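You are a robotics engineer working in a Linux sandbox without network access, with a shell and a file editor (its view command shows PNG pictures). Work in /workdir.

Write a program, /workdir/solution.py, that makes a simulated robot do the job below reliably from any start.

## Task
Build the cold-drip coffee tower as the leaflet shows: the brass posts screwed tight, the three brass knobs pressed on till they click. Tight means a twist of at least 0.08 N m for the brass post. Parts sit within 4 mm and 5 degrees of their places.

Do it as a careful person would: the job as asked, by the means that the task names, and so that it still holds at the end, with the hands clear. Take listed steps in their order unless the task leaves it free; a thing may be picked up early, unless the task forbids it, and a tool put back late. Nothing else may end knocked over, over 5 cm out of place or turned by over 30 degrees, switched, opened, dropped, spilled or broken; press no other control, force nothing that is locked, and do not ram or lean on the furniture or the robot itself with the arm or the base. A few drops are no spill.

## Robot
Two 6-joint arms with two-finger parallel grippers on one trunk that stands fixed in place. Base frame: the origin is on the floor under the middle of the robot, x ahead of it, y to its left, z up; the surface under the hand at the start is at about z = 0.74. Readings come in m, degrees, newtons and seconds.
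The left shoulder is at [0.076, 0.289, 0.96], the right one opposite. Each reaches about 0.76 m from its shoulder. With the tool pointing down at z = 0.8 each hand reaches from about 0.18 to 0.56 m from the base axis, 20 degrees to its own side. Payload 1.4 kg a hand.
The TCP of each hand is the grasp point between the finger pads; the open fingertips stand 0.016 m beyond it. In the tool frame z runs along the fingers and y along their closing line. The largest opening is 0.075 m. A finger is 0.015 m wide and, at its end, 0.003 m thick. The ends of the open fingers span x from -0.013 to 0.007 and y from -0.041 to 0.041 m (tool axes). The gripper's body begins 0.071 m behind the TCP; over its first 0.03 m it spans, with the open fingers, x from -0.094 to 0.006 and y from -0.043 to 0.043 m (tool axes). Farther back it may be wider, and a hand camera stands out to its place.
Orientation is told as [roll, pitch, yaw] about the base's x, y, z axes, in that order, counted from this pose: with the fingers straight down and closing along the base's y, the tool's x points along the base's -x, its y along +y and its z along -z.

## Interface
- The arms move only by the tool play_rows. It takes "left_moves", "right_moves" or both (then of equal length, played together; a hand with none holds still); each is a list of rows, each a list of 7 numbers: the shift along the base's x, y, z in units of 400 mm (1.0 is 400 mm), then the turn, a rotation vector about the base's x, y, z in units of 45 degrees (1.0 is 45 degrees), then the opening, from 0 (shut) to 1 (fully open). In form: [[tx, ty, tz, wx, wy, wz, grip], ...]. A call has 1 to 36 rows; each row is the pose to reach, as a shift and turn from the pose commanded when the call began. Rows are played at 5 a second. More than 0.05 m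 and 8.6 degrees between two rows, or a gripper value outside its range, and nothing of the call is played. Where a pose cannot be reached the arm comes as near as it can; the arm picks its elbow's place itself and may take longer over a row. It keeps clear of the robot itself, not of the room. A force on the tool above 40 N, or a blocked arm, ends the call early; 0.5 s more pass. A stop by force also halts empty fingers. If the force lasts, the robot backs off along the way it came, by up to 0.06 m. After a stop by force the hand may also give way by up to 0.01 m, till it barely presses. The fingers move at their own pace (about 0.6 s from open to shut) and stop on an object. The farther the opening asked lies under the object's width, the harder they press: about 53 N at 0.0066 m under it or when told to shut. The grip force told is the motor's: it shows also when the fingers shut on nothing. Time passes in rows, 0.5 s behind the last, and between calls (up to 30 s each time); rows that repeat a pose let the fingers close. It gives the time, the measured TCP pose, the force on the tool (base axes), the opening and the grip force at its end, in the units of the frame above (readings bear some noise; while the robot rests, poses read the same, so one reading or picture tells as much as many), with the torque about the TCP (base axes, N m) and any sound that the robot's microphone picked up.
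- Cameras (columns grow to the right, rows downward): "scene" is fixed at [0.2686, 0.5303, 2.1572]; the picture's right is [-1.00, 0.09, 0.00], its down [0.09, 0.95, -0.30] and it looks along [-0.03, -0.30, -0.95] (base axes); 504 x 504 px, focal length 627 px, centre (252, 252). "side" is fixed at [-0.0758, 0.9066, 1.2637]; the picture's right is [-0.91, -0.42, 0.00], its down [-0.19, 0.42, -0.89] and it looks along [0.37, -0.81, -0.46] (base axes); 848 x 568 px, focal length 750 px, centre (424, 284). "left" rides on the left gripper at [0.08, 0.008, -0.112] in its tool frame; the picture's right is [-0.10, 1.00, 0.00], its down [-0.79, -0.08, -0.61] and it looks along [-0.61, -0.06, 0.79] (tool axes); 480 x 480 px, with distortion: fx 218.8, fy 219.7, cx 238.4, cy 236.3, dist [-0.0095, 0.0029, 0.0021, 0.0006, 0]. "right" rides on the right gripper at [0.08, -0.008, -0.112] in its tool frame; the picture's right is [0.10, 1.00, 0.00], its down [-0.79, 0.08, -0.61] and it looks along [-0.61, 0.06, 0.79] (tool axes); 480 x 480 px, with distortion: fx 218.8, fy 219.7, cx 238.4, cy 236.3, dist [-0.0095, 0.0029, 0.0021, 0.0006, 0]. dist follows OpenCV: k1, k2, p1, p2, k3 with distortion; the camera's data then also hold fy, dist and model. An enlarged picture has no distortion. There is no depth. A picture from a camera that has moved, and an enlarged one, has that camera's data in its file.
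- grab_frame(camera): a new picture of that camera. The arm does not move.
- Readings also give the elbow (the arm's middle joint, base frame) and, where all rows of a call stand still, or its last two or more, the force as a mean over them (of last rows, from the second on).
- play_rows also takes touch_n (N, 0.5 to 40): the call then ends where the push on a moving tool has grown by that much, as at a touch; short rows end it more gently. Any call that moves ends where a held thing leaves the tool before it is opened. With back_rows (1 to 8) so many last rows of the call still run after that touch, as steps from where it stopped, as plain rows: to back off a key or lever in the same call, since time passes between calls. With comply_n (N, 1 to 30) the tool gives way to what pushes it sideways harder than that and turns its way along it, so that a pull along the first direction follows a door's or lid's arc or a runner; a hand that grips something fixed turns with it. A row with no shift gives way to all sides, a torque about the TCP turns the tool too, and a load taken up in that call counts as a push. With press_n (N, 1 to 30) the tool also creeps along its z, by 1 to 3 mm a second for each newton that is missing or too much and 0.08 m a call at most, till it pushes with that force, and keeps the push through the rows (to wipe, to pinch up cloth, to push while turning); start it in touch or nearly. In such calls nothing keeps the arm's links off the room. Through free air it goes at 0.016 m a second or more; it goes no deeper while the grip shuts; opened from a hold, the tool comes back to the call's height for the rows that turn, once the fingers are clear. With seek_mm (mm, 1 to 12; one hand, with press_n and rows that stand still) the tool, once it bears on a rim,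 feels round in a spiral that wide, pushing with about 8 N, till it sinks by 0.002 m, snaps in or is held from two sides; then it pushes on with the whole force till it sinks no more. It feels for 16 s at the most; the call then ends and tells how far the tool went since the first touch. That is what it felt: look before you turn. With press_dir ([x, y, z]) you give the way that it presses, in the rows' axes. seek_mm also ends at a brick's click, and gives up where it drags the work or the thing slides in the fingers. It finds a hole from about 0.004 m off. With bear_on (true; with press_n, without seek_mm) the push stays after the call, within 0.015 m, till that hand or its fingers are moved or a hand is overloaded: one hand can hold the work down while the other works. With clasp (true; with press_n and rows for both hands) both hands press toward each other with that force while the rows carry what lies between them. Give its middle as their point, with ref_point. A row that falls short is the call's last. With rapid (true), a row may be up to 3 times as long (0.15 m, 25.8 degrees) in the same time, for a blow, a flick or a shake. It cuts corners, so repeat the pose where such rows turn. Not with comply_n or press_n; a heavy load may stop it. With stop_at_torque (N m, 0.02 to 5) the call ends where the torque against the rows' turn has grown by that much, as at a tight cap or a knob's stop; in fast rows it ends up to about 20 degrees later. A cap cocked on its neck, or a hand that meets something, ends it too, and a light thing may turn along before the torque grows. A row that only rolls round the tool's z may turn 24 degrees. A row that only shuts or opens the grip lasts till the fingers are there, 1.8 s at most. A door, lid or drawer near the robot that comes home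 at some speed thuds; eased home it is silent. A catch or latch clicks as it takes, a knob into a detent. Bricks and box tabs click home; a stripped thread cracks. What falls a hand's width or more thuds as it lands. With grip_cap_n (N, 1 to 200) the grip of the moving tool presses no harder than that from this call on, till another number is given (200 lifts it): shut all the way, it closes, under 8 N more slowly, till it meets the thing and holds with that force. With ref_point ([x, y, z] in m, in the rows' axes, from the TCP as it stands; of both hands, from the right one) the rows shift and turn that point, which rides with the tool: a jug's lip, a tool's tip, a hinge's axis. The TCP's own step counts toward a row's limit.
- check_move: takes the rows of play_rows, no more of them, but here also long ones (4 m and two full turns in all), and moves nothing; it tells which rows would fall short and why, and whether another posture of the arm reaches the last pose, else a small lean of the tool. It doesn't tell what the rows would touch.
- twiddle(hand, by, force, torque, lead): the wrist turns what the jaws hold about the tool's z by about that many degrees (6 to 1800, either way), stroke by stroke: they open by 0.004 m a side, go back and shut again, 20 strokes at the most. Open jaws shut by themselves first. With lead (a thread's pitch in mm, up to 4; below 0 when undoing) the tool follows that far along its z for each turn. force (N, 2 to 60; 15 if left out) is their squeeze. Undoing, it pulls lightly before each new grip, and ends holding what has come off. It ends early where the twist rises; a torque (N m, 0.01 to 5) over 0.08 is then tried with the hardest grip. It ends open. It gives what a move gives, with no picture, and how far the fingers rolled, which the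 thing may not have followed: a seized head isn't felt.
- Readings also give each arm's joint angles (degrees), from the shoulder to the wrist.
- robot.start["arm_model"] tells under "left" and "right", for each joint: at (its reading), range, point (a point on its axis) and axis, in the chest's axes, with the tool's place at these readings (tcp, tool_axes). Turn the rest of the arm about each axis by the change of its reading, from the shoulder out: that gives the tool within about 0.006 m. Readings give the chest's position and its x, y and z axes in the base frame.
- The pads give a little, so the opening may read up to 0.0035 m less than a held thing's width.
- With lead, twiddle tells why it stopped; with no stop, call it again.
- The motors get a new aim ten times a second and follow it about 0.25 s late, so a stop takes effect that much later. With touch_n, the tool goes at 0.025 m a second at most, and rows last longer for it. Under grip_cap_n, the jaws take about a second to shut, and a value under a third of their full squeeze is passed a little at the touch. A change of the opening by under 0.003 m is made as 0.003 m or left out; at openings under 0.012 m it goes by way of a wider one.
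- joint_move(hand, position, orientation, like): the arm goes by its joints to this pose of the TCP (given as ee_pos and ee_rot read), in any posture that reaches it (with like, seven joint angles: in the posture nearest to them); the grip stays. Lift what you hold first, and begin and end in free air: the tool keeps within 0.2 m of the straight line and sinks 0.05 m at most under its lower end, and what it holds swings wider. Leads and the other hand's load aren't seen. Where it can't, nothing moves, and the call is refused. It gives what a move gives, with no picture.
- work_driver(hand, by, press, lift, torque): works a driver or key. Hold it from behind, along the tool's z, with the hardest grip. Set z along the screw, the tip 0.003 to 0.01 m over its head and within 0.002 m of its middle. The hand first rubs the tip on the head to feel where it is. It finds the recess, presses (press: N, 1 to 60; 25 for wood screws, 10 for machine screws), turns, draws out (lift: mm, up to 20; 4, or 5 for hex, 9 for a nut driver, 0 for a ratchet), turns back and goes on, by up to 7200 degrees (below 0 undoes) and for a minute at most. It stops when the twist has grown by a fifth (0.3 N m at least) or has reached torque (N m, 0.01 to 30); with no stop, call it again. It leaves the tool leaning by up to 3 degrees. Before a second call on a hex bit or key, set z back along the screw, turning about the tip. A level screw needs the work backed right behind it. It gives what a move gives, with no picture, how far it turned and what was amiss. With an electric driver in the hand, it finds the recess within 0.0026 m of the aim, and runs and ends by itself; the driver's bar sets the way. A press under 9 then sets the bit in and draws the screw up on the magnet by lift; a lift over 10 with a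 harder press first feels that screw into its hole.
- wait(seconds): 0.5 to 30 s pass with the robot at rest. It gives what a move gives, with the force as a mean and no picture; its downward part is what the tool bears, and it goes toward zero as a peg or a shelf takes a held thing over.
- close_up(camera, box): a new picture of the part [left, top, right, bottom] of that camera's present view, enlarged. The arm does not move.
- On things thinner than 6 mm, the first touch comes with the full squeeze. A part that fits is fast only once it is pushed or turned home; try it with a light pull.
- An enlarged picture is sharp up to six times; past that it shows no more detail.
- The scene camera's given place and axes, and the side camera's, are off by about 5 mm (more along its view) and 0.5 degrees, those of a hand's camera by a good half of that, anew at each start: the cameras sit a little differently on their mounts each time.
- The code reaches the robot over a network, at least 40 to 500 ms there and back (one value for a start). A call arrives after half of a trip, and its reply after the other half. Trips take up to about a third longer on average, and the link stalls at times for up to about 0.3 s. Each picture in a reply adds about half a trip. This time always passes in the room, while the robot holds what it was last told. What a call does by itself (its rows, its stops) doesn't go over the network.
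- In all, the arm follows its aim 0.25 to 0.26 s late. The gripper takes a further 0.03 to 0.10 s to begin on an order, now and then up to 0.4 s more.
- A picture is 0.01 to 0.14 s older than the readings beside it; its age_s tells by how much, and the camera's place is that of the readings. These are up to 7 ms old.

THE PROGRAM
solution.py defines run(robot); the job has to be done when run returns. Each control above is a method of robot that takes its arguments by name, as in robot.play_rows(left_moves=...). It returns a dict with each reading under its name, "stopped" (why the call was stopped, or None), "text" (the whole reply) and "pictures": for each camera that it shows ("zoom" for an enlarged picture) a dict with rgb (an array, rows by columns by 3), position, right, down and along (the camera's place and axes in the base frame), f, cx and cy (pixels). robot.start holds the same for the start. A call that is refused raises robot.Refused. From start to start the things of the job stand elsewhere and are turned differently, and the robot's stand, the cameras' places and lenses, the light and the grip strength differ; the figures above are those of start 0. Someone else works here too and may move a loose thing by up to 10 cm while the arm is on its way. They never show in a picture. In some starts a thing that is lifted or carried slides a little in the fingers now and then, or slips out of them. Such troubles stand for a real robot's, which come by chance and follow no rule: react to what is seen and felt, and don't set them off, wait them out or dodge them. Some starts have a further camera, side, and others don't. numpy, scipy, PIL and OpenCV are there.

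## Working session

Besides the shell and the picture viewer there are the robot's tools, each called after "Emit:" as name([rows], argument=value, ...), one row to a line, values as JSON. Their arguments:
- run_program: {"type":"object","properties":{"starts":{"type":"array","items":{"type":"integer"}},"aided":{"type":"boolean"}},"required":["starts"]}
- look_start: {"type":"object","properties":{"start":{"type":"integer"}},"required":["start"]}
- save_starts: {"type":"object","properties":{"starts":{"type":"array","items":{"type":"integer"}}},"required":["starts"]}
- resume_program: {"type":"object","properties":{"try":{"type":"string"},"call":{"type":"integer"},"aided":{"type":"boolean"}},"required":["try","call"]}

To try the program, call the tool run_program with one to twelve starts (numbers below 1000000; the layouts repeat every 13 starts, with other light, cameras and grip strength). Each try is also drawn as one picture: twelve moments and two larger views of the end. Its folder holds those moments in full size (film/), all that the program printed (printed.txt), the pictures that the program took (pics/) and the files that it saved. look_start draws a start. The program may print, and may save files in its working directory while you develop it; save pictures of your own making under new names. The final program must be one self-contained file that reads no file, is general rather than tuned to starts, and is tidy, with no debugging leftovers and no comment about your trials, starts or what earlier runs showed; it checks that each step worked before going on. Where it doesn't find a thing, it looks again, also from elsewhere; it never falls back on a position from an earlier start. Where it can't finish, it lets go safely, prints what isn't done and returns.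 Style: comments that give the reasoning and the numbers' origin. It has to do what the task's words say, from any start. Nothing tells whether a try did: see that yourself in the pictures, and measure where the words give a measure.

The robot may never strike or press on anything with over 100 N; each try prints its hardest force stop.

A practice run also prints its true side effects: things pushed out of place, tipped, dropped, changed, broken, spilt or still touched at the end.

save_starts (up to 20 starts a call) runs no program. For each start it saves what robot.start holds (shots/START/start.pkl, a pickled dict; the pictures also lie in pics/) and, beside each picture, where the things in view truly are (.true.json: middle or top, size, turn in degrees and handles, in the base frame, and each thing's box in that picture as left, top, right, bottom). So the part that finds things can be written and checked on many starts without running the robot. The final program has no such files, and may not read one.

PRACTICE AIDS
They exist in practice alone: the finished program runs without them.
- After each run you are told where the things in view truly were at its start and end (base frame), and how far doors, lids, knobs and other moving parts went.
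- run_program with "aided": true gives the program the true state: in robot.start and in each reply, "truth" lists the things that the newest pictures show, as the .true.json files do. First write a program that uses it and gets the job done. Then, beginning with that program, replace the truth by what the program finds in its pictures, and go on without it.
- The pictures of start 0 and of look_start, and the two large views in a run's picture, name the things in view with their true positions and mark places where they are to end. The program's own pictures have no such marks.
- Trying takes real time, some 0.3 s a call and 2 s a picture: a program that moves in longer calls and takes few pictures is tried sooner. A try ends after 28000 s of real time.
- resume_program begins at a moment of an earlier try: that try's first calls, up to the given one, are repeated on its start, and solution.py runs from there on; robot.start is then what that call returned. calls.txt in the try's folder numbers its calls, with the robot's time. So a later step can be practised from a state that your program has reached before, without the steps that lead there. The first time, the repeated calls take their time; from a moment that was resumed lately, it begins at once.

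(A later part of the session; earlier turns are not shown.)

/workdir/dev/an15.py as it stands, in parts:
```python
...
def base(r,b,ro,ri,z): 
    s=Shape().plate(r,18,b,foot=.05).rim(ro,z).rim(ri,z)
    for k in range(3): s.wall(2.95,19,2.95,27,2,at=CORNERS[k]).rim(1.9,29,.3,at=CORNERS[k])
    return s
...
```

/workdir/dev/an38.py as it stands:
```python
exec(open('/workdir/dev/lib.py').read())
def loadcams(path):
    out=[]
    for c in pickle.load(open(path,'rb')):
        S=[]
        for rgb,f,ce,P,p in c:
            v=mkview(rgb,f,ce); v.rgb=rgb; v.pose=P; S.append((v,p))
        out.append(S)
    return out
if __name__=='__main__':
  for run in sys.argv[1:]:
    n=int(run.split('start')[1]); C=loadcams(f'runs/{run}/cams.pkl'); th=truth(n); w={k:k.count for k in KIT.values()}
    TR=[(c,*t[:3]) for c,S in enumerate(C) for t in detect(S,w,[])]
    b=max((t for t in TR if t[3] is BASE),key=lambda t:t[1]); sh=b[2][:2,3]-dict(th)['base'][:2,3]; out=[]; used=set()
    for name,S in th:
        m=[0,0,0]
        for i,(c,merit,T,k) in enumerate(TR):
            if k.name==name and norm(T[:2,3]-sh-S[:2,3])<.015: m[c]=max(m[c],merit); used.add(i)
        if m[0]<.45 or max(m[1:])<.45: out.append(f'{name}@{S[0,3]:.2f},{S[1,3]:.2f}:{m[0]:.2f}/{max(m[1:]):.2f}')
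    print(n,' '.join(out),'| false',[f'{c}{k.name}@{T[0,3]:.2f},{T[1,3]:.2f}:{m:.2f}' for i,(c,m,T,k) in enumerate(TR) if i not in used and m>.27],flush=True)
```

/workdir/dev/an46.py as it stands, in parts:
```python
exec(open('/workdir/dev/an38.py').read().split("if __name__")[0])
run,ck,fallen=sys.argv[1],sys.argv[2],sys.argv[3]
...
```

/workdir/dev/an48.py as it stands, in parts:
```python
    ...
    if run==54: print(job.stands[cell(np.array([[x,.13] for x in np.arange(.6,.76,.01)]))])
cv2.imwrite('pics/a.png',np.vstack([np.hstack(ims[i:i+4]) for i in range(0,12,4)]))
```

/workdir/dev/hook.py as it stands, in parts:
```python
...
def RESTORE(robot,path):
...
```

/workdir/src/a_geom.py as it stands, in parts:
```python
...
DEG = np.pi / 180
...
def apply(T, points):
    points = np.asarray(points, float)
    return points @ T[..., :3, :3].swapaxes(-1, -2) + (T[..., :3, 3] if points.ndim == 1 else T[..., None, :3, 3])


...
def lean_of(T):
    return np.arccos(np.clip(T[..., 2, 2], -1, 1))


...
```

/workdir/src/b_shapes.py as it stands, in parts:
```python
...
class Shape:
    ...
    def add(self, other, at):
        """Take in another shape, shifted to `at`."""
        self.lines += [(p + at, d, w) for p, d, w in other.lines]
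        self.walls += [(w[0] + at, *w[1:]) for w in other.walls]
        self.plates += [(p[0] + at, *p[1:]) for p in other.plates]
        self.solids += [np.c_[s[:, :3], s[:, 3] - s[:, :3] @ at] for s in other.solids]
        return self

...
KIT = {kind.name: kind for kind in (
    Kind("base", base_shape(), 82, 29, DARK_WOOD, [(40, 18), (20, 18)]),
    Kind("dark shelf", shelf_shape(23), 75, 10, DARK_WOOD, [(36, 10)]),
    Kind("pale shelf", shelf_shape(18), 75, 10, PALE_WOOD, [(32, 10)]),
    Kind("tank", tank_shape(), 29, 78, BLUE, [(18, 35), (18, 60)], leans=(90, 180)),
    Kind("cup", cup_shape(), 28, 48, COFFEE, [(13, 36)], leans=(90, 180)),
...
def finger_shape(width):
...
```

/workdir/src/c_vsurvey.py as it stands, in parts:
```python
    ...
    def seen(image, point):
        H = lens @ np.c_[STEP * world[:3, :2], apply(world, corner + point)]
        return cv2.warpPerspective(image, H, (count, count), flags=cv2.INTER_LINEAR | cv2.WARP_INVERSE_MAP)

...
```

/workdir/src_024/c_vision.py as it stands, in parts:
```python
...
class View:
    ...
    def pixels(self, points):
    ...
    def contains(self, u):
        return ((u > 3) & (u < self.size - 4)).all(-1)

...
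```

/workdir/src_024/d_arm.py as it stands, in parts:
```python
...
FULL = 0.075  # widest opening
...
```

Emit:
run_program(starts=[52,53,54,55,56,58,59,64], aided=true)

```text
start 52: the program ran to its end; ended at 1194 s after 863 calls; force stops 0; side effects: none; picture: runs/025_start52/film.png
truly, at the start (base frame, m): tower base middle [0.308, -0.094, 0.754], turned 64.0 degrees; black post middle [0.188, 0.302, 0.799], turned -92.0 degrees; black post middle [0.186, 0.25, 0.799], turned -92.0 degrees; black post middle [0.185, 0.198, 0.799], turned -92.0 degrees; dark shelf middle [0.37, 0.17, 0.745], turned -176.0 degrees; pale shelf middle [0.286, 0.441, 0.745], turned 53.0 degrees; glass carafe middle [0.236, -0.331, 0.774], turned 2.0 degrees; grounds cup middle [0.45, -0.286, 0.764], turned -176.0 degrees; drip screen middle [0.197, 0.055, 0.75], turned 93.0 degrees; blue water tank middle [0.406, -0.392, 0.779], turned -61.0 degrees; tank lid middle [0.333, -0.257, 0.755], turned -114.0 degrees; brass post middle [0.244, 0.301, 0.81], turned -92.0 degrees; brass knob middle [0.33, 0.051, 0.75], turned 123.0 degrees; brass post middle [0.242, 0.249, 0.81], turned -92.0 degrees; brass knob middle [0.187, -0.199, 0.75], turned -114.0 degrees; brass post middle [0.241, 0.197, 0.81], turned -92.0 degrees
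truly, at the end (base frame, m): tower base middle [0.308, -0.094, 0.754], turned 64.0 degrees; black post middle [0.187, 0.095, 0.748], turned 60.0 degrees; black post middle [0.186, 0.25, 0.799], turned -92.0 degrees; black post middle [0.185, 0.198, 0.799], turned -92.0 degrees; dark shelf middle [0.37, 0.17, 0.745], turned -176.0 degrees; pale shelf middle [0.286, 0.441, 0.745], turned 53.0 degrees; glass carafe middle [0.328, -0.284, 0.774], turned 45.0 degrees; grounds cup middle [0.453, -0.287, 0.764], turned -172.0 degrees; drip screen middle [0.398, -0.354, 0.751], turned -15.0 degrees; blue water tank middle [0.38, 0.014, 0.779], turned 177.0 degrees; tank lid middle [0.411, -0.214, 0.755], turned -109.0 degrees; brass post middle [0.244, 0.301, 0.81], turned -92.0 degrees; brass knob middle [0.33, 0.051, 0.75], turned 123.0 degrees; brass post middle [0.242, 0.249, 0.81], turned -92.0 degrees; brass knob middle [0.187, -0.199, 0.75], turned -114.0 degrees; brass post middle [0.241, 0.197, 0.81], turned -92.0 degrees
['black post:FAIL:90>90>90>90', 'tank:ok0:90>0', 'screen:ok0:0', 'lid:ok0:0', 'carafe:ok0:90>90>0']

start 53: the program ran to its end; ended at 1504 s after 1168 calls; force stops 0; side effects: none; picture: runs/025_start53/film.png
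truly, at the start (base frame, m): tower base middle [0.403, 0.066, 0.754], turned 22.0 degrees; black post middle [0.394, 0.329, 0.799], turned -96.0 degrees; black post middle [0.389, 0.277, 0.799], turned -96.0 degrees; black post middle [0.384, 0.225, 0.799], turned -96.0 degrees; dark shelf middle [0.614, 0.216, 0.745], turned -69.0 degrees; pale shelf middle [0.636, 0.39, 0.745], turned -84.0 degrees; glass carafe middle [0.646, -0.049, 0.774], turned 85.0 degrees; grounds cup middle [0.553, -0.002, 0.764], turned -71.0 degrees; drip screen middle [0.486, -0.355, 0.75], turned 105.0 degrees; blue water tank middle [0.478, -0.152, 0.779], turned -49.0 degrees; tank lid middle [0.551, -0.264, 0.755], turned 121.0 degrees; brass post middle [0.45, 0.323, 0.81], turned -96.0 degrees; brass knob middle [0.658, -0.201, 0.75], turned 4.0 degrees; brass post middle [0.445, 0.272, 0.81], turned -96.0 degrees; brass knob middle [0.577, -0.073, 0.75], turned 61.0 degrees; brass post middle [0.44, 0.22, 0.81], turned -96.0 degrees
truly, at the end (base frame, m): tower base middle [0.403, 0.066, 0.754], turned 22.0 degrees; black post middle [0.394, 0.329, 0.799], turned -96.0 degrees; black post middle [0.389, 0.277, 0.799], turned -96.0 degrees; black post middle [0.384, 0.225, 0.799], turned -96.0 degrees; dark shelf middle [0.614, 0.216, 0.745], turned -69.0 degrees; pale shelf middle [0.636, 0.39, 0.745], turned -84.0 degrees; glass carafe middle [0.394, -0.064, 0.769], turned 136.0 degrees; grounds cup middle [0.529, -0.085, 0.768], turned -3.0 degrees; drip screen middle [0.486, -0.355, 0.75], turned 105.0 degrees; blue water tank middle [0.477, -0.153, 0.779], turned -44.0 degrees; tank lid middle [0.568, 0.083, 0.755], turned 165.0 degrees; brass post middle [0.477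, 0.102, 0.759], turned -180.0 degrees; brass knob middle [0.456, -0.123, 0.749], turned -39.0 degrees; brass post middle [0.445, 0.272, 0.81], turned -96.0 degrees; brass knob middle [0.588, -0.087, 0.75], turned 66.0 degrees; brass post middle [0.44, 0.22, 0.81], turned -96.0 degrees
['lid:ok0:0', 'carafe:FAIL:90>90>90>90', 'brass post:FAIL:90>90>90>90', 'knob:FAIL:90>90>90>90', 'cup:FAIL:90>90>90>90']

start 54: the program ran to its end; ended at 1201 s after 765 calls; force stops 0; side effects: none; picture: runs/025_start54/film.png
truly, at the start (base frame, m): tower base middle [0.434, -0.037, 0.754], turned 67.0 degrees; black post middle [0.346, 0.254, 0.799], turned -115.0 degrees; black post middle [0.324, 0.207, 0.799], turned -115.0 degrees; black post middle [0.302, 0.16, 0.799], turned -115.0 degrees; dark shelf middle [0.549, 0.176, 0.745], turned 171.0 degrees; pale shelf middle [0.534, 0.347, 0.745], turned 148.0 degrees; glass carafe middle [0.34, -0.352, 0.774], turned 107.0 degrees; grounds cup middle [0.477, -0.201, 0.764], turned -159.0 degrees; drip screen middle [0.344, -0.197, 0.75], turned 87.0 degrees; blue water tank middle [0.574, -0.249, 0.779], turned -180.0 degrees; tank lid middle [0.512, -0.378, 0.755], turned 84.0 degrees; brass post middle [0.397, 0.23, 0.81], turned -115.0 degrees; brass knob middle [0.582, -0.065, 0.75], turned -3.0 degrees; brass post middle [0.375, 0.183, 0.81], turned -115.0 degrees; brass knob middle [0.294, -0.086, 0.75], turned 71.0 degrees; brass post middle [0.352, 0.136, 0.81], turned -115.0 degrees
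truly, at the end (base frame, m): tower base middle [0.434, -0.037, 0.754], turned 67.0 degrees; black post middle [0.545, -0.161, 0.785], turned -173.0 degrees; black post middle [0.324, 0.207, 0.799], turned -115.0 degrees; black post middle [0.302, 0.16, 0.799], turned -115.0 degrees; dark shelf middle [0.549, 0.176, 0.745], turned 171.0 degrees; pale shelf middle [0.534, 0.347, 0.745], turned 148.0 degrees; glass carafe middle [0.34, -0.352, 0.774], turned 107.0 degrees; grounds cup middle [0.461, -0.214, 0.764], turned -163.0 degrees; drip screen middle [0.311, -0.032, 0.751], turned 94.0 degrees; blue water tank middle [0.543, -0.271, 0.779], turned 68.0 degrees; tank lid middle [0.512, -0.378, 0.755], turned 84.0 degrees; brass post middle [0.397, 0.23, 0.81], turned -115.0 degrees; brass knob middle [0.582, -0.065, 0.75], turned -3.0 degrees; brass post middle [0.375, 0.183, 0.81], turned -115.0 degrees; brass knob middle [0.3, -0.1, 0.75], turned 87.0 degrees; brass post middle [0.352, 0.136, 0.81], turned -115.0 degrees
['knob:ok0:0', 'cup:ok0:0', 'black post:ok0:0', 'tank:ok0:90>0', 'screen:ok0:0']

start 55: the program ran to its end; ended at 1292 s after 1031 calls; force stops 0; side effects: none; picture: runs/025_start55/film.png
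truly, at the start (base frame, m): tower base middle [0.494, 0.058, 0.754], turned -94.0 degrees; black post middle [0.421, 0.315, 0.799], turned -100.0 degrees; black post middle [0.413, 0.263, 0.799], turned -100.0 degrees; black post middle [0.404, 0.212, 0.799], turned -100.0 degrees; dark shelf middle [0.637, 0.236, 0.745], turned -80.0 degrees; pale shelf middle [0.62, 0.447, 0.745], turned -157.0 degrees; glass carafe middle [0.627, 0.011, 0.774], turned -62.0 degrees; grounds cup middle [0.486, -0.317, 0.764], turned 130.0 degrees; drip screen middle [0.624, -0.161, 0.75], turned 112.0 degrees; blue water tank middle [0.47, -0.182, 0.779], turned 97.0 degrees; tank lid middle [0.37, -0.273, 0.755], turned -81.0 degrees; brass post middle [0.477, 0.305, 0.81], turned -100.0 degrees; brass knob middle [0.498, -0.082, 0.75], turned -56.0 degrees; brass post middle [0.468, 0.254, 0.81], turned -100.0 degrees; brass knob middle [0.355, -0.024, 0.75], turned -52.0 degrees; brass post middle [0.459, 0.203, 0.81], turned -100.0 degrees
truly, at the end (base frame, m): tower base middle [0.494, 0.058, 0.754], turned -94.0 degrees; black post middle [0.421, 0.315, 0.799], turned -100.0 degrees; black post middle [0.413, 0.263, 0.799], turned -100.0 degrees; black post middle [0.404, 0.212, 0.799], turned -100.0 degrees; dark shelf middle [0.637, 0.236, 0.745], turned -80.0 degrees; pale shelf middle [0.62, 0.447, 0.745], turned -157.0 degrees; glass carafe middle [0.503, -0.265, 0.768], turned -97.0 degrees; grounds cup middle [0.486, -0.319, 0.764], turned 128.0 degrees; drip screen middle [0.584, -0.192, 0.751], turned 82.0 degrees; blue water tank middle [0.432, -0.105, 0.779], turned 90.0 degrees; tank lid middle [0.614, 0.105, 0.755], turned -34.0 degrees; brass post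 middle [0.443, 0.146, 0.748], turned -97.0 degrees; brass knob middle [0.496, -0.08, 0.75], turned -58.0 degrees; brass post middle [0.468, 0.254, 0.81], turned -100.0 degrees; brass knob middle [0.355, -0.024, 0.75], turned -52.0 degrees; brass post middle [0.459, 0.203, 0.81], turned -100.0 degrees
['tank:ok0:0', 'screen:ok0:0', 'lid:ok0:0', 'carafe:FAIL:90>90>90>90', 'brass post:FAIL:0>0>90>90']

start 56: the program ran to its end; ended at 1084 s after 755 calls; force stops 0; side effects: none; picture: runs/025_start56/film.png
truly, at the start (base frame, m): tower base middle [0.41, -0.037, 0.754], turned 9.0 degrees; black post middle [0.385, 0.211, 0.799], turned -113.0 degrees; black post middle [0.365, 0.163, 0.799], turned -113.0 degrees; black post middle [0.345, 0.115, 0.799], turned -113.0 degrees; dark shelf middle [0.605, 0.134, 0.745], turned -74.0 degrees; pale shelf middle [0.598, 0.325, 0.745], turned 95.0 degrees; glass carafe middle [0.579, -0.439, 0.774], turned 22.0 degrees; grounds cup middle [0.484, -0.19, 0.764], turned -79.0 degrees; drip screen middle [0.612, -0.166, 0.75], turned 146.0 degrees; blue water tank middle [0.544, -0.289, 0.779], turned -135.0 degrees; tank lid middle [0.425, -0.291, 0.755], turned -19.0 degrees; brass post middle [0.437, 0.189, 0.81], turned -113.0 degrees; brass knob middle [0.586, -0.027, 0.75], turned 61.0 degrees; brass post middle [0.417, 0.141, 0.81], turned -113.0 degrees; brass knob middle [0.452, -0.436, 0.75], turned 18.0 degrees; brass post middle [0.397, 0.093, 0.81], turned -113.0 degrees
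truly, at the end (base frame, m): tower base middle [0.41, -0.037, 0.754], turned 9.0 degrees; black post middle [0.385, 0.211, 0.799], turned -113.0 degrees; black post middle [0.365, 0.163, 0.799], turned -113.0 degrees; black post middle [0.582, 0.237, 0.785], turned -92.0 degrees; dark shelf middle [0.605, 0.134, 0.745], turned -74.0 degrees; pale shelf middle [0.598, 0.325, 0.745], turned 95.0 degrees; glass carafe middle [0.562, -0.418, 0.774], turned 7.0 degrees; grounds cup middle [0.509, -0.189, 0.764], turned -146.0 degrees; drip screen middle [0.612, -0.166, 0.75], turned 146.0 degrees; blue water tank middle [0.544, -0.289, 0.779], turned -135.0 degrees; tank lid middle [0.425, -0.291, 0.755], turned -19.0 degrees; brass post middle [0.437, 0.189, 0.81], turned -113.0 degrees; brass knob middle [0.586, -0.027, 0.75], turned 61.0 degrees; brass post middle [0.417, 0.141, 0.81], turned -112.0 degrees; brass knob middle [0.452, -0.436, 0.75], turned 18.0 degrees; brass post middle [0.469, -0.107, 0.748], turned -59.0 degrees
['carafe:ok0:0', 'brass post:FAIL:90>90>90>90', 'knob:ok0:0', 'cup:ok0:0', 'black post:ok0:90>90>0']

start 58: the program ran to its end; ended at 1293 s after 751 calls; force stops 0; side effects: none; picture: runs/025_start58/film.png
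truly, at the start (base frame, m): tower base middle [0.375, -0.078, 0.754], turned 131.0 degrees; black post middle [0.267, 0.24, 0.799], turned -89.0 degrees; black post middle [0.268, 0.188, 0.799], turned -89.0 degrees; black post middle [0.27, 0.136, 0.799], turned -89.0 degrees; dark shelf middle [0.429, 0.194, 0.745], turned -84.0 degrees; pale shelf middle [0.479, 0.362, 0.745], turned 4.0 degrees; glass carafe middle [0.553, -0.186, 0.774], turned -82.0 degrees; grounds cup middle [0.519, -0.29, 0.764], turned 40.0 degrees; drip screen middle [0.526, -0.008, 0.75], turned -154.0 degrees; blue water tank middle [0.457, -0.414, 0.779], turned -23.0 degrees; tank lid middle [0.325, -0.329, 0.755], turned -68.0 degrees; brass post middle [0.323, 0.241, 0.81], turned -89.0 degrees; brass knob middle [0.403, 0.071, 0.75], turned -85.0 degrees; brass post middle [0.324, 0.189, 0.81], turned -89.0 degrees; brass knob middle [0.435, -0.305, 0.75], turned -13.0 degrees; brass post middle [0.326, 0.137, 0.81], turned -89.0 degrees
truly, at the end (base frame, m): tower base middle [0.375, -0.078, 0.754], turned 131.0 degrees; black post middle [0.267, 0.24, 0.799], turned -89.0 degrees; black post middle [0.268, 0.188, 0.799], turned -89.0 degrees; black post middle [0.27, 0.136, 0.799], turned -89.0 degrees; dark shelf middle [0.429, 0.194, 0.745], turned -84.0 degrees; pale shelf middle [0.479, 0.362, 0.745], turned 4.0 degrees; glass carafe middle [0.349, -0.325, 0.774], turned -98.0 degrees; grounds cup middle [0.519, -0.29, 0.764], turned 40.0 degrees; drip screen middle [0.419, -0.225, 0.751], turned -174.0 degrees; blue water tank middle [0.457, -0.414, 0.779], turned -23.0 degrees; tank lid middle [0.518, -0.035, 0.755], turned -33.0 degrees; brass post middle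 [0.323, 0.241, 0.81], turned -89.0 degrees; brass knob middle [0.528, -0.165, 0.75], turned -152.0 degrees; brass post middle [0.324, 0.189, 0.81], turned -89.0 degrees; brass knob middle [0.435, -0.305, 0.75], turned -13.0 degrees; brass post middle [0.285, 0.035, 0.796], turned -85.0 degrees
['screen:ok0:0', 'lid:ok0:0', 'carafe:ok0:0', 'brass post:ok0:0', 'knob:ok0:0']

start 59: the program ran to its end; ended at 1573 s after 1024 calls; force stops 0; side effects: none; picture: runs/025_start59/film.png
truly, at the start (base frame, m): tower base middle [0.378, -0.16, 0.754], turned 173.0 degrees; black post middle [0.295, 0.149, 0.799], turned -84.0 degrees; black post middle [0.3, 0.097, 0.799], turned -84.0 degrees; black post middle [0.305, 0.046, 0.799], turned -84.0 degrees; dark shelf middle [0.491, 0.043, 0.745], turned 89.0 degrees; pale shelf middle [0.507, 0.231, 0.745], turned 23.0 degrees; glass carafe middle [0.512, -0.108, 0.774], turned 89.0 degrees; grounds cup middle [0.274, -0.444, 0.764], turned 54.0 degrees; drip screen middle [0.474, -0.387, 0.75], turned -168.0 degrees; blue water tank middle [0.561, -0.212, 0.779], turned -157.0 degrees; tank lid middle [0.546, -0.477, 0.755], turned -11.0 degrees; brass post middle [0.35, 0.155, 0.81], turned -84.0 degrees; brass knob middle [0.351, -0.359, 0.75], turned 71.0 degrees; brass post middle [0.355, 0.103, 0.81], turned -84.0 degrees; brass knob middle [0.329, -0.007, 0.75], turned 136.0 degrees; brass post middle [0.36, 0.051, 0.81], turned -84.0 degrees
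truly, at the end (base frame, m): tower base middle [0.378, -0.16, 0.754], turned 173.0 degrees; black post middle [0.295, 0.149, 0.799], turned -85.0 degrees; black post middle [0.299, 0.097, 0.799], turned -85.0 degrees; black post middle [0.454, -0.459, 0.785], turned -173.0 degrees; dark shelf middle [0.491, 0.043, 0.745], turned 89.0 degrees; pale shelf middle [0.507, 0.231, 0.745], turned 23.0 degrees; glass carafe middle [0.512, -0.108, 0.774], turned 89.0 degrees; grounds cup middle [0.375, -0.44, 0.764], turned 63.0 degrees; drip screen middle [0.474, -0.387, 0.75], turned -168.0 degrees; blue water tank middle [0.46, -0.231, 0.776], turned -149.0 degrees; tank lid middle [0.546, -0.477, 0.755], turned -11.0 degrees; brass post middle [0.35, 0.154, 0.81], turned -84.0 degrees; brass knob middle [0.472, -0.278, 0.75], turned 88.0 degrees; brass post middle [0.355, 0.103, 0.81], turned -84.0 degrees; brass knob middle [0.329, -0.007, 0.75], turned 136.0 degrees; brass post middle [0.4, 0.049, 0.748], turned 153.0 degrees
['brass post:FAIL:90>90>90>90', 'knob:ok1:90>0', 'cup:ok0:0', 'black post:ok0:0', 'tank:FAIL:180>90>90>90']

start 64: the program ran to its end; ended at 1667 s after 1196 calls; force stops 0; side effects: none; picture: runs/025_start64/film.png
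truly, at the start (base frame, m): tower base middle [0.44, -0.093, 0.754], turned -166.0 degrees; black post middle [0.316, 0.195, 0.799], turned -94.0 degrees; black post middle [0.312, 0.143, 0.799], turned -94.0 degrees; black post middle [0.309, 0.091, 0.799], turned -94.0 degrees; dark shelf middle [0.481, 0.1, 0.745], turned 99.0 degrees; pale shelf middle [0.51, 0.264, 0.745], turned -171.0 degrees; glass carafe middle [0.421, -0.239, 0.774], turned 151.0 degrees; grounds cup middle [0.542, -0.253, 0.764], turned -80.0 degrees; drip screen middle [0.565, -0.471, 0.75], turned -125.0 degrees; blue water tank middle [0.334, -0.465, 0.779], turned 105.0 degrees; tank lid middle [0.37, -0.34, 0.755], turned 52.0 degrees; brass post middle [0.372, 0.191, 0.81], turned -94.0 degrees; brass knob middle [0.588, -0.11, 0.75], turned -157.0 degrees; brass post middle [0.368, 0.139, 0.81], turned -94.0 degrees; brass knob middle [0.521, -0.326, 0.75], turned 110.0 degrees; brass post middle [0.365, 0.087, 0.81], turned -94.0 degrees
truly, at the end (base frame, m): tower base middle [0.44, -0.093, 0.754], turned -166.0 degrees; black post middle [0.316, 0.195, 0.799], turned -94.0 degrees; black post middle [0.312, 0.143, 0.799], turned -94.0 degrees; black post middle [0.564, -0.318, 0.785], turned -162.0 degrees; dark shelf middle [0.481, 0.1, 0.745], turned 99.0 degrees; pale shelf middle [0.51, 0.264, 0.745], turned -171.0 degrees; glass carafe middle [0.519, -0.146, 0.769], turned 127.0 degrees; grounds cup middle [0.503, -0.22, 0.768], turned -89.0 degrees; drip screen middle [0.565, -0.471, 0.75], turned -125.0 degrees; blue water tank middle [0.334, -0.465, 0.779], turned 105.0 degrees; tank lid middle [0.37, -0.34, 0.755], turned 52.0 degrees; brass post middle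 [0.372, 0.191, 0.81], turned -94.0 degrees; brass knob middle [0.588, -0.11, 0.75], turned -157.0 degrees; brass post middle [0.368, 0.139, 0.81], turned -94.0 degrees; brass knob middle [0.557, -0.38, 0.75], turned 166.0 degrees; brass post middle [0.411, -0.241, 0.796], turned -137.0 degrees
['carafe:FAIL:90>90>90>90', 'brass post:ok0:0', 'knob:ok0:0', 'cup:FAIL:90>90>90', 'black post:ok0:0']
```

```bash
cd /workdir; cat dev/lg.sh
for s in 52 53; do echo "=== $s"; grep -v "travel\|found\|checkpoint" runs/025_start$s/log.txt | awk '/DROPPED/{p=1} p' | cut -c1-230 | head -75; done
```

```text
#!/bin/bash
# lg.sh run [from-pattern]
grep -v "times; it has\|KEY stop\|\] found\|\] travel" /workdir/runs/$1/log.txt | cut -c1-${W:-190}
=== 52
[156 255] DROPPED black post [280.   120.   806.45]
[156 255] !! SETBACK Lost('dropped')
[229 309]   TRUTH {'centre': [0.187, 0.095, 0.747], 'size': [0.015, 0.015, 0.09], 'yaw': 59.0, 'tilt': 90, 'foot_top_z': [0.738, 0.757]}
[229 309]   TRUTH {'centre': [0.186, 0.25, 0.799], 'size': [0.015, 0.015, 0.09], 'yaw': -92.0, 'tilt': 0, 'foot_top_z': [0.754, 0.844]}
[229 309]   TRUTH {'centre': [0.185, 0.198, 0.799], 'size': [0.015, 0.015, 0.09], 'yaw': -92.0, 'tilt': 0, 'foot_top_z': [0.754, 0.844]}
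[229 309] PICK black post left cost 13.09 tilt -10 [229.93  77.24 747.42] lean 90 to lean 90
[232 351] locate black post 0.18 [  6.03 -13.15  48.82   0.   -90.     0.  ] [0.18 0.1  0.09 0.09 0.09 0.1  0.1  0.12 0.12 0.11 0.09 0.1  0.1 ]
[232 351] !! SETBACK Lost('the black post is not where it was')
[312 414]   TRUTH {'centre': [0.187, 0.095, 0.747], 'size': [0.015, 0.015, 0.09], 'yaw': 59.0, 'tilt': 90, 'foot_top_z': [0.738, 0.757]}
[312 414]   TRUTH {'centre': [0.186, 0.25, 0.799], 'size': [0.015, 0.015, 0.09], 'yaw': -92.0, 'tilt': 0, 'foot_top_z': [0.754, 0.844]}
[312 414]   TRUTH {'centre': [0.185, 0.198, 0.799], 'size': [0.015, 0.015, 0.09], 'yaw': -92.0, 'tilt': 0, 'foot_top_z': [0.754, 0.844]}
[312 414] !! SETBACK Trouble('no grasp of the black post suits both its places')
[313 414]   TRUTH {'centre': [0.187, 0.095, 0.747], 'size': [0.015, 0.015, 0.09], 'yaw': 59.0, 'tilt': 90, 'foot_top_z': [0.738, 0.757]}
[313 414]   TRUTH {'centre': [0.186, 0.25, 0.799], 'size': [0.015, 0.015, 0.09], 'yaw': -92.0, 'tilt': 0, 'foot_top_z': [0.754, 0.844]}
[313 414]   TRUTH {'centre': [0.185, 0.198, 0.799], 'size': [0.015, 0.015, 0.09], 'yaw': -92.0, 'tilt': 0, 'foot_top_z': [0.754, 0.844]}
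[313 414] !! SETBACK Trouble('no grasp of the black post suits both its places')
[314 414]   TRUTH {'centre': [0.187, 0.095, 0.747], 'size': [0.015, 0.015, 0.09], 'yaw': 59.0, 'tilt': 90, 'foot_top_z': [0.738, 0.757]}
[314 414]   TRUTH {'centre': [0.186, 0.25, 0.799], 'size': [0.015, 0.015, 0.09], 'yaw': -92.0, 'tilt': 0, 'foot_top_z': [0.754, 0.844]}
[314 414]   TRUTH {'centre': [0.185, 0.198, 0.799], 'size': [0.015, 0.015, 0.09], 'yaw': -92.0, 'tilt': 0, 'foot_top_z': [0.754, 0.844]}
[314 414] !! SETBACK Trouble('no grasp of the black post suits both its places')
[314 414] RESULT black post:FAIL:90>90>90>90
[314 414] PICK tank right cost 0.24 tilt 22 [ 408.12 -390.98  740.  ] lean 0 
[317 459] locate tank 0.48 [-2.44  2.78 -1.39 -0.35  0.2   0.  ] []
[322 463]   gripped F [-2.6  1.2  0.7] M [-0.01 -0.06 -0.02] w 57.0 g 5
[323 465]   lifted F [ 2.1 -0.8 -4. ] M [-0.06 -0.06 -0.01] w 56.6 g 25
[325 466]   held tank 0.51 [-0.25 -0.68  0.51 -0.89  0.19  0.  ] w 56.6
[327 473] !! HEARD thud
[329 475] DROPPED tank [ 420.   -200.    877.32]
[329 475] !! SETBACK Lost('dropped')
[407 529]   TRUTH {'centre': [0.39, -0.3, 0.769], 'size': [0.058, 0.058, 0.078], 'yaw': -20.0, 'tilt': 90, 'foot_top_z': [0.731, 0.807]}
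[407 529] PICK tank right cost 1.42 tilt 35 [ 405.19 -261.07  768.97] lean 90 to lean 0
[410 571] locate tank 0.56 [ 2.09 -2.36 -1.73  0.47 -0.35  0.  ] [0.17 0.56 0.17 0.18 0.2  0.19 0.19 0.38 0.18 0.17 0.16 0.17 0.18 0.16]
[416 579]   gripped F [-1.3  1.   1.2] M [ 0.03 -0.01 -0.03] w 56.8 g 26
[417 580]   lifted F [ 0.3  0.4 -3.1] M [ 0.01 -0.04  0.  ] w 56.8 g 25
[419 582]   held tank 0.66 [-0.23 -0.41  0.48  0.01 -0.17 -0.  ] w 56.8
[419 582] SET DOWN tank [ 400. -350.  740.] 0.5053201002766771 tilt -55
[423 595]   held tank 0.64 [-0.36 -0.42  0.51  0.01 -0.09 -0.  ] w 56.8
[426 599]   set [ 1.32 -0.51 -1.81  0.55 -0.71 -0.2 ] F [-1.4  2.4  2.8] M [-0.04  0.08  0.02] w 56.8 g 25
[428 602] PICK tank right cost 0.28 tilt 22 [ 400.93 -348.93  740.  ] lean 0 
[431 612] locate tank 0.51 [-1.26 -1.77 -1.44 -0.02  0.37  0.  ] [0.18 0.15 0.15 0.17 0.16 0.15 0.15 0.13 0.14 0.21 0.11 0.14 0.23]
[436 619]   gripped F [-0.4  0.1 -0.6] M [0.04 0.02 0.  ] w 56.3 g 18
[437 620]   lifted F [-0.3  1.2 -2.2] M [-0.02 -0.06 -0.03] w 56.2 g 26
[439 622]   held tank 0.54 [-0.21  0.39  0.76  0.09  0.32 -0.  ] w 56.2
[440 622]   held tank 0.54 [-0.2   0.39  0.76  0.09  0.31 -0.  ] w 56.2
[440 622] SET DOWN tank [380.  20. 740.] 0.039379469301231824 tilt 23
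[443 630]   held tank 0.55 [-0.07  0.26  0.67 -0.01  0.29  0.  ] w 56.2
[447 634]   set [-1.84 -0.3  -0.43 -0.04  0.35  0.02] F [0.2 0.5 6.9] M [-0.12  0.03 -0.06] w 56.2 g 26
[449 637] RESULT tank:ok0:90>0
[449 637] PICK screen right cost 1.14 tilt -15 [196.57  58.14 740.  ] lean 0 
[452 643] locate screen 0.46 [-1.84  1.51  3.29  0.01  0.01 -0.  ] []
[457 648]   gripped F [ 0.4  1.2 -0.1] M [-0.01 -0.02  0.02] w 11.6 g 53
[458 649]   lifted F [-0.8 -0.8 -1.7] M [ 0.09 -0.03  0.04] w 11.6 g 53
[460 650]   held screen 0.54 [ 0.33 -0.3   0.52 -0.25 -0.02  0.  ] w 11.6
[464 656] DROPPED screen [230.    20.   814.55]
[464 656] !! SETBACK Lost('dropped')
[547 714]   TRUTH {'centre': [0.236, 0.027, 0.751], 'size': [0.048, 0.048, 0.021], 'yaw': 86.0, 'tilt': 0, 'foot_top_z': [0.74, 0.761]}
[547 714] PICK screen right cost 0.14 tilt 15 [235.73  30.12 740.  ] lean 0 
[551 756] locate screen 0.66 [-0.32  1.31  3.77  0.09  0.04 -0.  ] [0.25 0.3  0.3  0.28 0.32 0.28 0.29 0.27 0.3  0.21 0.31 0.27]
[557 762]   gripped F [ 1.1  0.5 -0.8] M [ 0.03  0.02 -0.02] w 11.4 g 53
[558 764]   lifted F [-0.2  0.1 -2.8] M [ 0.04 -0.02  0.01] w 11.6 g 53
[560 765]   held screen 0.7 [ 0.3   0.18 -0.69  0.09  0.02 -0.  ] w 11.6
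[561 765]   held screen 0.7 [ 0.23  0.16 -0.68  0.11  0.11 -0.  ] w 11.6
[561 765] SET DOWN screen [ 400. -350.  740.] 0.0690739060107513 tilt 15
[564 775]   held screen 0.74 [ 0.21  0.21 -0.83  0.18 -0.63 -0.  ] w 11.6
[567 778]   set [-3.29 -0.48 -0.38 -0.05  0.68 -0.26] F [-1.6  0.6  8. ] M [-0.11 -0.01  0.01] w 11.6 g 53
[569 780] RESULT screen:ok0:0
[569 780] PICK lid left cost 0.42 tilt 38 [ 330.6  -253.95  740.  ] lean 0 
[574 799] locate lid 0.57 [ 1.63  1.04 -0.04 -0.05  0.05 -0.  ] []
[581 805]   gripped F [-0.4 -0.1  0.4] M [-0.03 -0.03 -0.01] w 16.5 g 53
[582 806]   lifted F [-2.3  5.1 -1.7] M [-0.03 -0.09 -0.02] w 16.5 g 53
[584 807]   held lid 0.62 [-0.62 -0.27  0.92 -0.38  0.6   0.  ] w 16.5
[586 813] !! HEARD thud
[588 815] DROPPED lid [ 420.   -200.    852.09]
[588 815] !! SETBACK Lost('dropped')
[670 879]   TRUTH {'centre': [0.4, -0.18, 0.755], 'size': [0.058, 0.058, 0.03], 'yaw': -98.0, 'tilt': 0, 'foot_top_z': [0.74, 0.77]}
=== 53
[161 246] DROPPED lid [490.   -70.   876.88]
[161 246] !! SETBACK Lost('dropped')
[235 300]   TRUTH {'centre': [0.482, -0.051, 0.755], 'size': [0.058, 0.058, 0.03], 'yaw': 145.0, 'tilt': 0, 'foot_top_z': [0.74, 0.77]}
[235 300] PICK lid left cost 0.29 tilt 30 [483.17 -52.92 740.  ] lean 0 
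[239 342] locate lid 0.59 [ 1.26 -3.14 -0.94 -0.    0.04 -0.  ] [0.21 0.2  0.17 0.14 0.17 0.15 0.16 0.16 0.18 0.18 0.22 0.22]
[246 350]   gripped F [ 0.2 -0.4  0.1] M [0.03 0.   0.04] w 16.5 g 57
[247 351]   lifted F [-1.4  0.7 -1.7] M [-0.07 -0.07  0.03] w 16.5 g 57
[249 352]   held lid 0.6 [ 0.06  0.11  0.22  0.1   0.25 -0.  ] w 16.5
[250 352]   held lid 0.61 [ 0.05  0.11  0.22  0.09  0.25 -0.  ] w 16.5
[250 352] SET DOWN lid [570.  80. 740.] 0.04130654135897831 tilt 30
[253 360]   held lid 0.61 [ 0.05  0.07  0.21  0.09  0.17 -0.  ] w 16.5
[257 364]   set [ 1.23 -0.64 -1.9   0.12 -0.36 -0.29] F [1.8 0.1 3.4] M [ 0.03  0.22 -0.07] w 16.5 g 57
[259 366] RESULT lid:ok0:0
[259 366] PICK carafe right cost 0.69 tilt 45 [650.49 -55.15 740.  ] lean 0 
[265 388] locate carafe 0.47 [-3.43 -0.07 -4.64 -0.13  0.08  0.  ] []
[272 394]   gripped F [-1.9 -0.9  0.5] M [ 0.06 -0.03 -0.04] w 56.8 g 28
[273 396]   lifted F [ 2.7  0.9 -2.4] M [ 0.02 -0.07 -0.01] w 56.8 g 28
[275 398]   held carafe 0.53 [ 0.3   0.03  0.89 -0.11  0.3   0.  ] w 56.8
[279 407] DROPPED carafe [490.   -70.   808.11]
[279 407] !! SETBACK Lost('dropped')
[359 466]   TRUTH {'centre': [0.394, -0.064, 0.769], 'size': [0.058, 0.058, 0.069], 'yaw': 136.0, 'tilt': 90, 'foot_top_z': [0.735, 0.803]}
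[359 466] PICK carafe left cost 1.75 tilt 40 [387.32 452.82 768.47] lean 90 to lean 12
[362 508] locate carafe 0.14 [-0.12 -5.87 -0.87  5.41 -0.    0.  ] [0.11 0.14 0.07 0.08 0.08 0.06 0.05 0.1  0.14 0.1  0.09 0.1  0.1  0.13]
[362 508] !! SETBACK Lost('the carafe is not where it was')
[440 563]   TRUTH {'centre': [0.394, -0.064, 0.769], 'size': [0.058, 0.058, 0.069], 'yaw': 136.0, 'tilt': 90, 'foot_top_z': [0.735, 0.803]}
[440 563] PICK carafe right cost 1.63 tilt -20 [238.08   8.32 768.47] lean 90 to lean 12
[443 605] locate carafe 0.17 [  0.81   7.36  69.02 172.04  -0.     0.08] [0.13 0.13 0.13 0.12 0.12 0.14 0.12 0.17 0.16 0.11 0.12 0.15 0.13 0.15]
[443 605] !! SETBACK Lost('the carafe is not where it was')
[527 664]   TRUTH {'centre': [0.394, -0.064, 0.769], 'size': [0.058, 0.058, 0.069], 'yaw': 136.0, 'tilt': 90, 'foot_top_z': [0.735, 0.803]}
[527 664] PICK carafe left cost 1.60 tilt -20 [251.78 116.59 768.47] lean 90 to lean 12
[530 705] locate carafe 0.18 [ -0.6    6.42  68.32 172.7    0.    -0.01] [0.15 0.14 0.13 0.1  0.12 0.13 0.12 0.18 0.14 0.12 0.12 0.15 0.12 0.15]
[530 705] !! SETBACK Lost('the carafe is not where it was')
[611 766]   TRUTH {'centre': [0.394, -0.064, 0.769], 'size': [0.058, 0.058, 0.069], 'yaw': 136.0, 'tilt': 90, 'foot_top_z': [0.735, 0.803]}
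[611 766] PICK carafe left cost 1.58 tilt -20 [235.11 106.49 768.47] lean 90 to lean 12
[614 807] locate carafe 0.17 [-40.37 -12.13  28.21   0.01  90.05  -0.01] [0.1  0.13 0.14 0.12 0.11 0.12 0.14 0.14 0.14 0.15 0.14 0.16 0.11 0.17]
[614 807] !! SETBACK Lost('the carafe is not where it was')
[616 818] RESULT carafe:FAIL:90>90>90>90
[616 818] PICK brass post left cost 0.23 tilt 22 [455.37 319.18 754.  ] lean 0 
[619 827] locate brass post 0.72 [-1.86  0.95 -1.07  0.16  0.   -0.  ] []
[623 831]   gripped F [-1.1 -0.4  0.4] M [ 0.03 -0.04 -0.03] w 13.9 g 57
[624 833]   lifted F [-0.8  0.6 -3.7] M [ 0.02 -0.06 -0.01] w 13.9 g 57
[626 834]   held brass post 0.78 [-0.61 -0.83 -0.07 -0.6   0.31 -0.  ] w 13.9
[628 840] !! HEARD thud
[630 842] DROPPED brass post [510.  150.  862.7]
[630 842] !! SETBACK Lost('dropped')
[712 893]   TRUTH {'centre': [0.477, 0.102, 0.759], 'size': [0.015, 0.015, 0.112], 'yaw': -180.0, 'tilt': 78, 'foot_top_z': [0.737, 0.78]}
[712 893]   TRUTH {'centre': [0.445, 0.272, 0.81], 'size': [0.015, 0.015, 0.112], 'yaw': -96.0, 'tilt': 0, 'foot_top_z': [0.754, 0.866]}
[712 893]   TRUTH {'centre': [0.44, 0.22, 0.81], 'size': [0.015, 0.015, 0.112], 'yaw': -96.0, 'tilt': 0, 'foot_top_z': [0.754, 0.866]}
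[712 893] PICK brass post right cost 3.30 tilt 40 [502.47 148.45 747.42] lean 90 to lean 0
[716 937] locate brass post 0.28 [ 1.13  1.5   1.97  4.86  0.   -0.  ] [0.2  0.28 0.15 0.11 0.13 0.13 0.24 0.28 0.14 0.11 0.12 0.16 0.18]
[716 937] !! SETBACK Lost('the brass post is not where it was')
[793 999]   TRUTH {'centre': [0.477, 0.102, 0.759], 'size': [0.015, 0.015, 0.112], 'yaw': -180.0, 'tilt': 78, 'foot_top_z': [0.737, 0.78]}
[793 999]   TRUTH {'centre': [0.445, 0.272, 0.81], 'size': [0.015, 0.015, 0.112], 'yaw': -96.0, 'tilt': 0, 'foot_top_z': [0.754, 0.866]}
[793 999]   TRUTH {'centre': [0.44, 0.22, 0.81], 'size': [0.015, 0.015, 0.112], 'yaw': -96.0, 'tilt': 0, 'foot_top_z': [0.754, 0.866]}
[793 999] PICK brass post left cost 2.77 tilt -20 [475.13  65.43 747.42] lean 90 to lean 0
[797 1041] locate brass post 0.31 [  9.58   8.78  50.67  -0.04 -90.04  -0.04] [0.31 0.23 0.11 0.1  0.09 0.12 0.17 0.19 0.14 0.11 0.11 0.11 0.17]
[797 1041] !! SETBACK Lost('the brass post is not where it was')
[870 1099]   TRUTH {'centre': [0.477, 0.102, 0.759], 'size': [0.015, 0.015, 0.112], 'yaw': -180.0, 'tilt': 78, 'foot_top_z': [0.737, 0.78]}
[870 1099]   TRUTH {'centre': [0.445, 0.272, 0.81], 'size': [0.015, 0.015, 0.112], 'yaw': -96.0, 'tilt': 0, 'foot_top_z': [0.754, 0.866]}
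[870 1099]   TRUTH {'centre': [0.44, 0.22, 0.81], 'size': [0.015, 0.015, 0.112], 'yaw': -96.0, 'tilt': 0, 'foot_top_z': [0.754, 0.866]}
[870 1099] PICK brass post left cost 3.30 tilt -25 [475.17  62.7  747.42] lean 90 to lean 0
[873 1140] locate brass post 0.32 [ 11.35  -0.11  56.86   0.11 -90.02   0.11] [0.32 0.2  0.13 0.11 0.11 0.14 0.18 0.17 0.14 0.11 0.1  0.12 0.18]
[873 1140] !! SETBACK Lost('the brass post is not where it was')
[952 1195]   TRUTH {'centre': [0.477, 0.102, 0.759], 'size': [0.015, 0.015, 0.112], 'yaw': -180.0, 'tilt': 78, 'foot_top_z': [0.737, 0.78]}
[952 1195]   TRUTH {'centre': [0.445, 0.272, 0.81], 'size': [0.015, 0.015, 0.112], 'yaw': -96.0, 'tilt': 0, 'foot_top_z': [0.754, 0.866]}
[952 1195]   TRUTH {'centre': [0.44, 0.22, 0.81], 'size': [0.015, 0.015, 0.112], 'yaw': -96.0, 'tilt': 0, 'foot_top_z': [0.754, 0.866]}
[952 1195] PICK brass post right cost 3.30 tilt 40 [503.06 148.23 747.42] lean 90 to lean 0
[956 1238] locate brass post 0.29 [  1.57  -6.95 131.08 175.44   0.     0.03] [0.17 0.27 0.17 0.1  0.11 0.13 0.2  0.29 0.16 0.11 0.1  0.13 0.15]
[956 1238] !! SETBACK Lost('the brass post is not where it was')
[959 1251] RESULT brass post:FAIL:90>90>90>90
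[959 1251] PICK knob right cost 0.49 tilt 38 [ 659.17 -205.89  740.  ] lean 0 
[962 1262] locate knob 0.59 [-2.39 -1.51 -3.79 -0.01 -0.   -0.  ] []
[972 1270]   gripped F [3.1 1.1 0.8] M [ 0.03 -0.02 -0.02] w 16.8 g 57
[973 1271]   lifted F [-0.2 -0.7 -2.8] M [-0.01 -0.06 -0.01] w 16.8 g 57
[975 1272]   held knob 0.65 [ 0.18 -0.3   0.13 -0.32  0.17 -0.  ] w 16.8
```

```bash
cd /workdir && cat > dev/drops.py <<'EOF'
exec(open('/workdir/dev/an38.py').read().split("if __name__")[0])
import re,ast
def drops(runs):
    """(run, kind, checkpoint, survey, truth of the dropped thing)"""
    out=[]
    for d in runs:
        L=open(f'{d}/log.txt').read().split('\n'); kind=None; tr=[]; seen=set()
        for l in L:
            if 'DROPPED' in l: kind=re.search(r'DROPPED ([a-z ]+) \[',l).group(1); at=np.array(l[l.rindex('[')+1:-1].split(),float)/1e3
            elif 'TRUTH' in l: tr.append(ast.literal_eval(l[l.index('{'):]))
            elif m:=re.search(r'checkpoint (d\ds(\d+))',l):
                s=int(m.group(2))
                if s not in seen and tr:
                    seen.add(s); t=min(tr,key=lambda t:norm(np.array(t['centre'][:2])-at[:2])-(t['tilt']>5))
                    out.append((d,KIT[kind],sorted(_g.glob(f'{d}/ck{m.group(1)}_*'))[0],s,t))
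                tr=[]
    return out
def load(d,ck,s):
    job=RESTORE(None,ck); C=loadcams(f'{d}/cams{s}.pkl')
    for S,arm in zip(C[1:],job.arms):
        for v,p in S: v.cover=[(finger_shape(FULL),inv(arm.mount))]
    return job,C
if __name__=='__main__':
  for d,kind,ck,s,t in drops(sorted(_g.glob('runs/025_*'))):
    job=RESTORE(None,ck); P=np.array(t['centre'])+job.shift; ps=[p for p in job.loose if p.kind is kind]
    e=min([(norm((p.T@kind.centre)[:2,3]-P[:2]),lean_of(p.T)) for p in ps],default=(9,0))
    if t['tilt']>5 or e[0]>.02: print(d[-2:],s,kind.name,t['centre'],t['tilt'],'found off %.0f lean %.0f'%(e[0]*1e3,e[1]/DEG),'dist base %.0f'%(norm(P[:2]-job.base[:2,3])*1e3))
EOF
python3 dev/drops.py
```

```text
52 1 black post [0.187, 0.095, 0.747] 90 found off 4 lean 90 dist base 239
52 2 black post [0.187, 0.095, 0.747] 90 found off 17 lean 90 dist base 239
52 3 tank [0.39, -0.3, 0.769] 90 found off 5 lean 90 dist base 209
52 6 carafe [0.243, -0.336, 0.769] 90 found off 6 lean 90 dist base 247
53 2 carafe [0.394, -0.064, 0.769] 90 found off 523 lean 90 dist base 117
53 3 carafe [0.394, -0.064, 0.769] 90 found off 143 lean 90 dist base 117
53 4 carafe [0.394, -0.064, 0.769] 90 found off 210 lean 90 dist base 117
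53 5 carafe [0.394, -0.064, 0.769] 90 found off 210 lean 90 dist base 117
53 6 brass post [0.477, 0.102, 0.759] 78 found off 7 lean 90 dist base 84
53 7 brass post [0.477, 0.102, 0.759] 78 found off 26 lean 90 dist base 84
53 8 brass post [0.477, 0.102, 0.759] 78 found off 23 lean 90 dist base 84
53 9 brass post [0.477, 0.102, 0.759] 78 found off 7 lean 90 dist base 84
53 10 knob [0.456, -0.123, 0.749] 88 found off 2 lean 90 dist base 181
53 11 cup [0.529, -0.085, 0.768] 90 found off 421 lean 90 dist base 181
54 3 black post [0.454, 0.119, 0.785] 0 found off 25 lean 0 dist base 170
54 4 tank [0.571, -0.31, 0.769] 90 found off 10 lean 90 dist base 287
55 4 carafe [0.503, -0.265, 0.768] 90 found off 420 lean 90 dist base 322
55 5 carafe [0.503, -0.265, 0.768] 90 found off 470 lean 90 dist base 322
55 6 carafe [0.503, -0.265, 0.768] 90 found off 6 lean 90 dist base 322
55 7 brass post [0.443, 0.146, 0.748] 90 found off 3 lean 0 dist base 97
55 8 brass post [0.443, 0.146, 0.748] 90 found off 28 lean 0 dist base 97
55 9 brass post [0.443, 0.146, 0.748] 90 found off 24 lean 90 dist base 97
56 2 brass post [0.469, -0.107, 0.748] 90 found off 13 lean 90 dist base 84
56 5 black post [0.517, 0.039, 0.748] 90 found off 9 lean 90 dist base 130
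59 1 brass post [0.4, 0.049, 0.748] 90 found off 5 lean 90 dist base 191
59 2 knob [0.363, -0.268, 0.75] 0 found off 269 lean 0 dist base 128
59 6 tank [0.46, -0.231, 0.776] 52 found off 31 lean 180 dist base 120
59 7 tank [0.46, -0.231, 0.776] 52 found off 13 lean 90 dist base 120
59 8 tank [0.46, -0.231, 0.776] 52 found off 23 lean 90 dist base 120
59 9 tank [0.46, -0.231, 0.776] 52 found off 7 lean 90 dist base 120
64 1 carafe [0.519, -0.146, 0.769] 90 found off 389 lean 90 dist base 103
64 2 carafe [0.519, -0.146, 0.769] 90 found off 390 lean 90 dist base 103
64 3 carafe [0.519, -0.146, 0.769] 90 found off 418 lean 90 dist base 103
64 4 carafe [0.519, -0.146, 0.769] 90 found off 363 lean 90 dist base 103
64 7 cup [0.503, -0.22, 0.768] 68 found off 47 lean 90 dist base 151
64 8 cup [0.503, -0.22, 0.768] 68 found off 9000 lean 0 dist base 151
64 9 cup [0.503, -0.22, 0.768] 68 found off 653 lean 90 dist base 151
64 10 cup [0.503, -0.22, 0.768] 68 found off 628 lean 90 dist base 151
```

```bash
cd /workdir && cat > dev/an49.py <<'EOF'
exec(open('/workdir/dev/drops.py').read().split("if __name__=='__main__':\n  for d,kind")[0])
rows=[]; last=None; names=sys.argv[1].split(',')
for d,kind,ck,s,t in drops(sorted(_g.glob('runs/025_*'))):
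    if t['tilt']<5 or (d,kind)==last or kind.name not in names: continue
    last=(d,kind); job,C=load(d,ck,s); P=np.array(t['centre'])+job.shift; ims=[]
    for c,S in enumerate(C):
        for v,p in S:
            u=v.pixels(apply(inv(v.pose),P))
            if v.contains(u) and (abs(p[:,:2]-P[:2]).max(1)<.09).any():
                h=int(.075*v.focal[0]/apply(inv(v.pose),P)[2]); im=cv2.resize(cv2.getRectSubPix(v.rgb,(2*h,2*h),tuple(map(float,u)))[:,:,::-1],(230,230)); cv2.putText(im,f'{d[-2:]} s{s} c{c} t{t["tilt"]}',(3,14),0,.45,(0,0,255),1); ims.append(im)
    rows.append(np.hstack((ims+[ims[0]*0]*3)[:3]))
rows+=[rows[0]*0]*(len(rows)%2)
cv2.imwrite('pics/a.png',np.vstack([np.hstack(rows[i:i+2]) for i in range(0,len(rows),2)]))
EOF
python3 dev/an49.py "carafe,cup,tank"; cp pics/a.png pics/b.png; python3 dev/an49.py "brass post,black post,knob"
```

```text
(no output)
```

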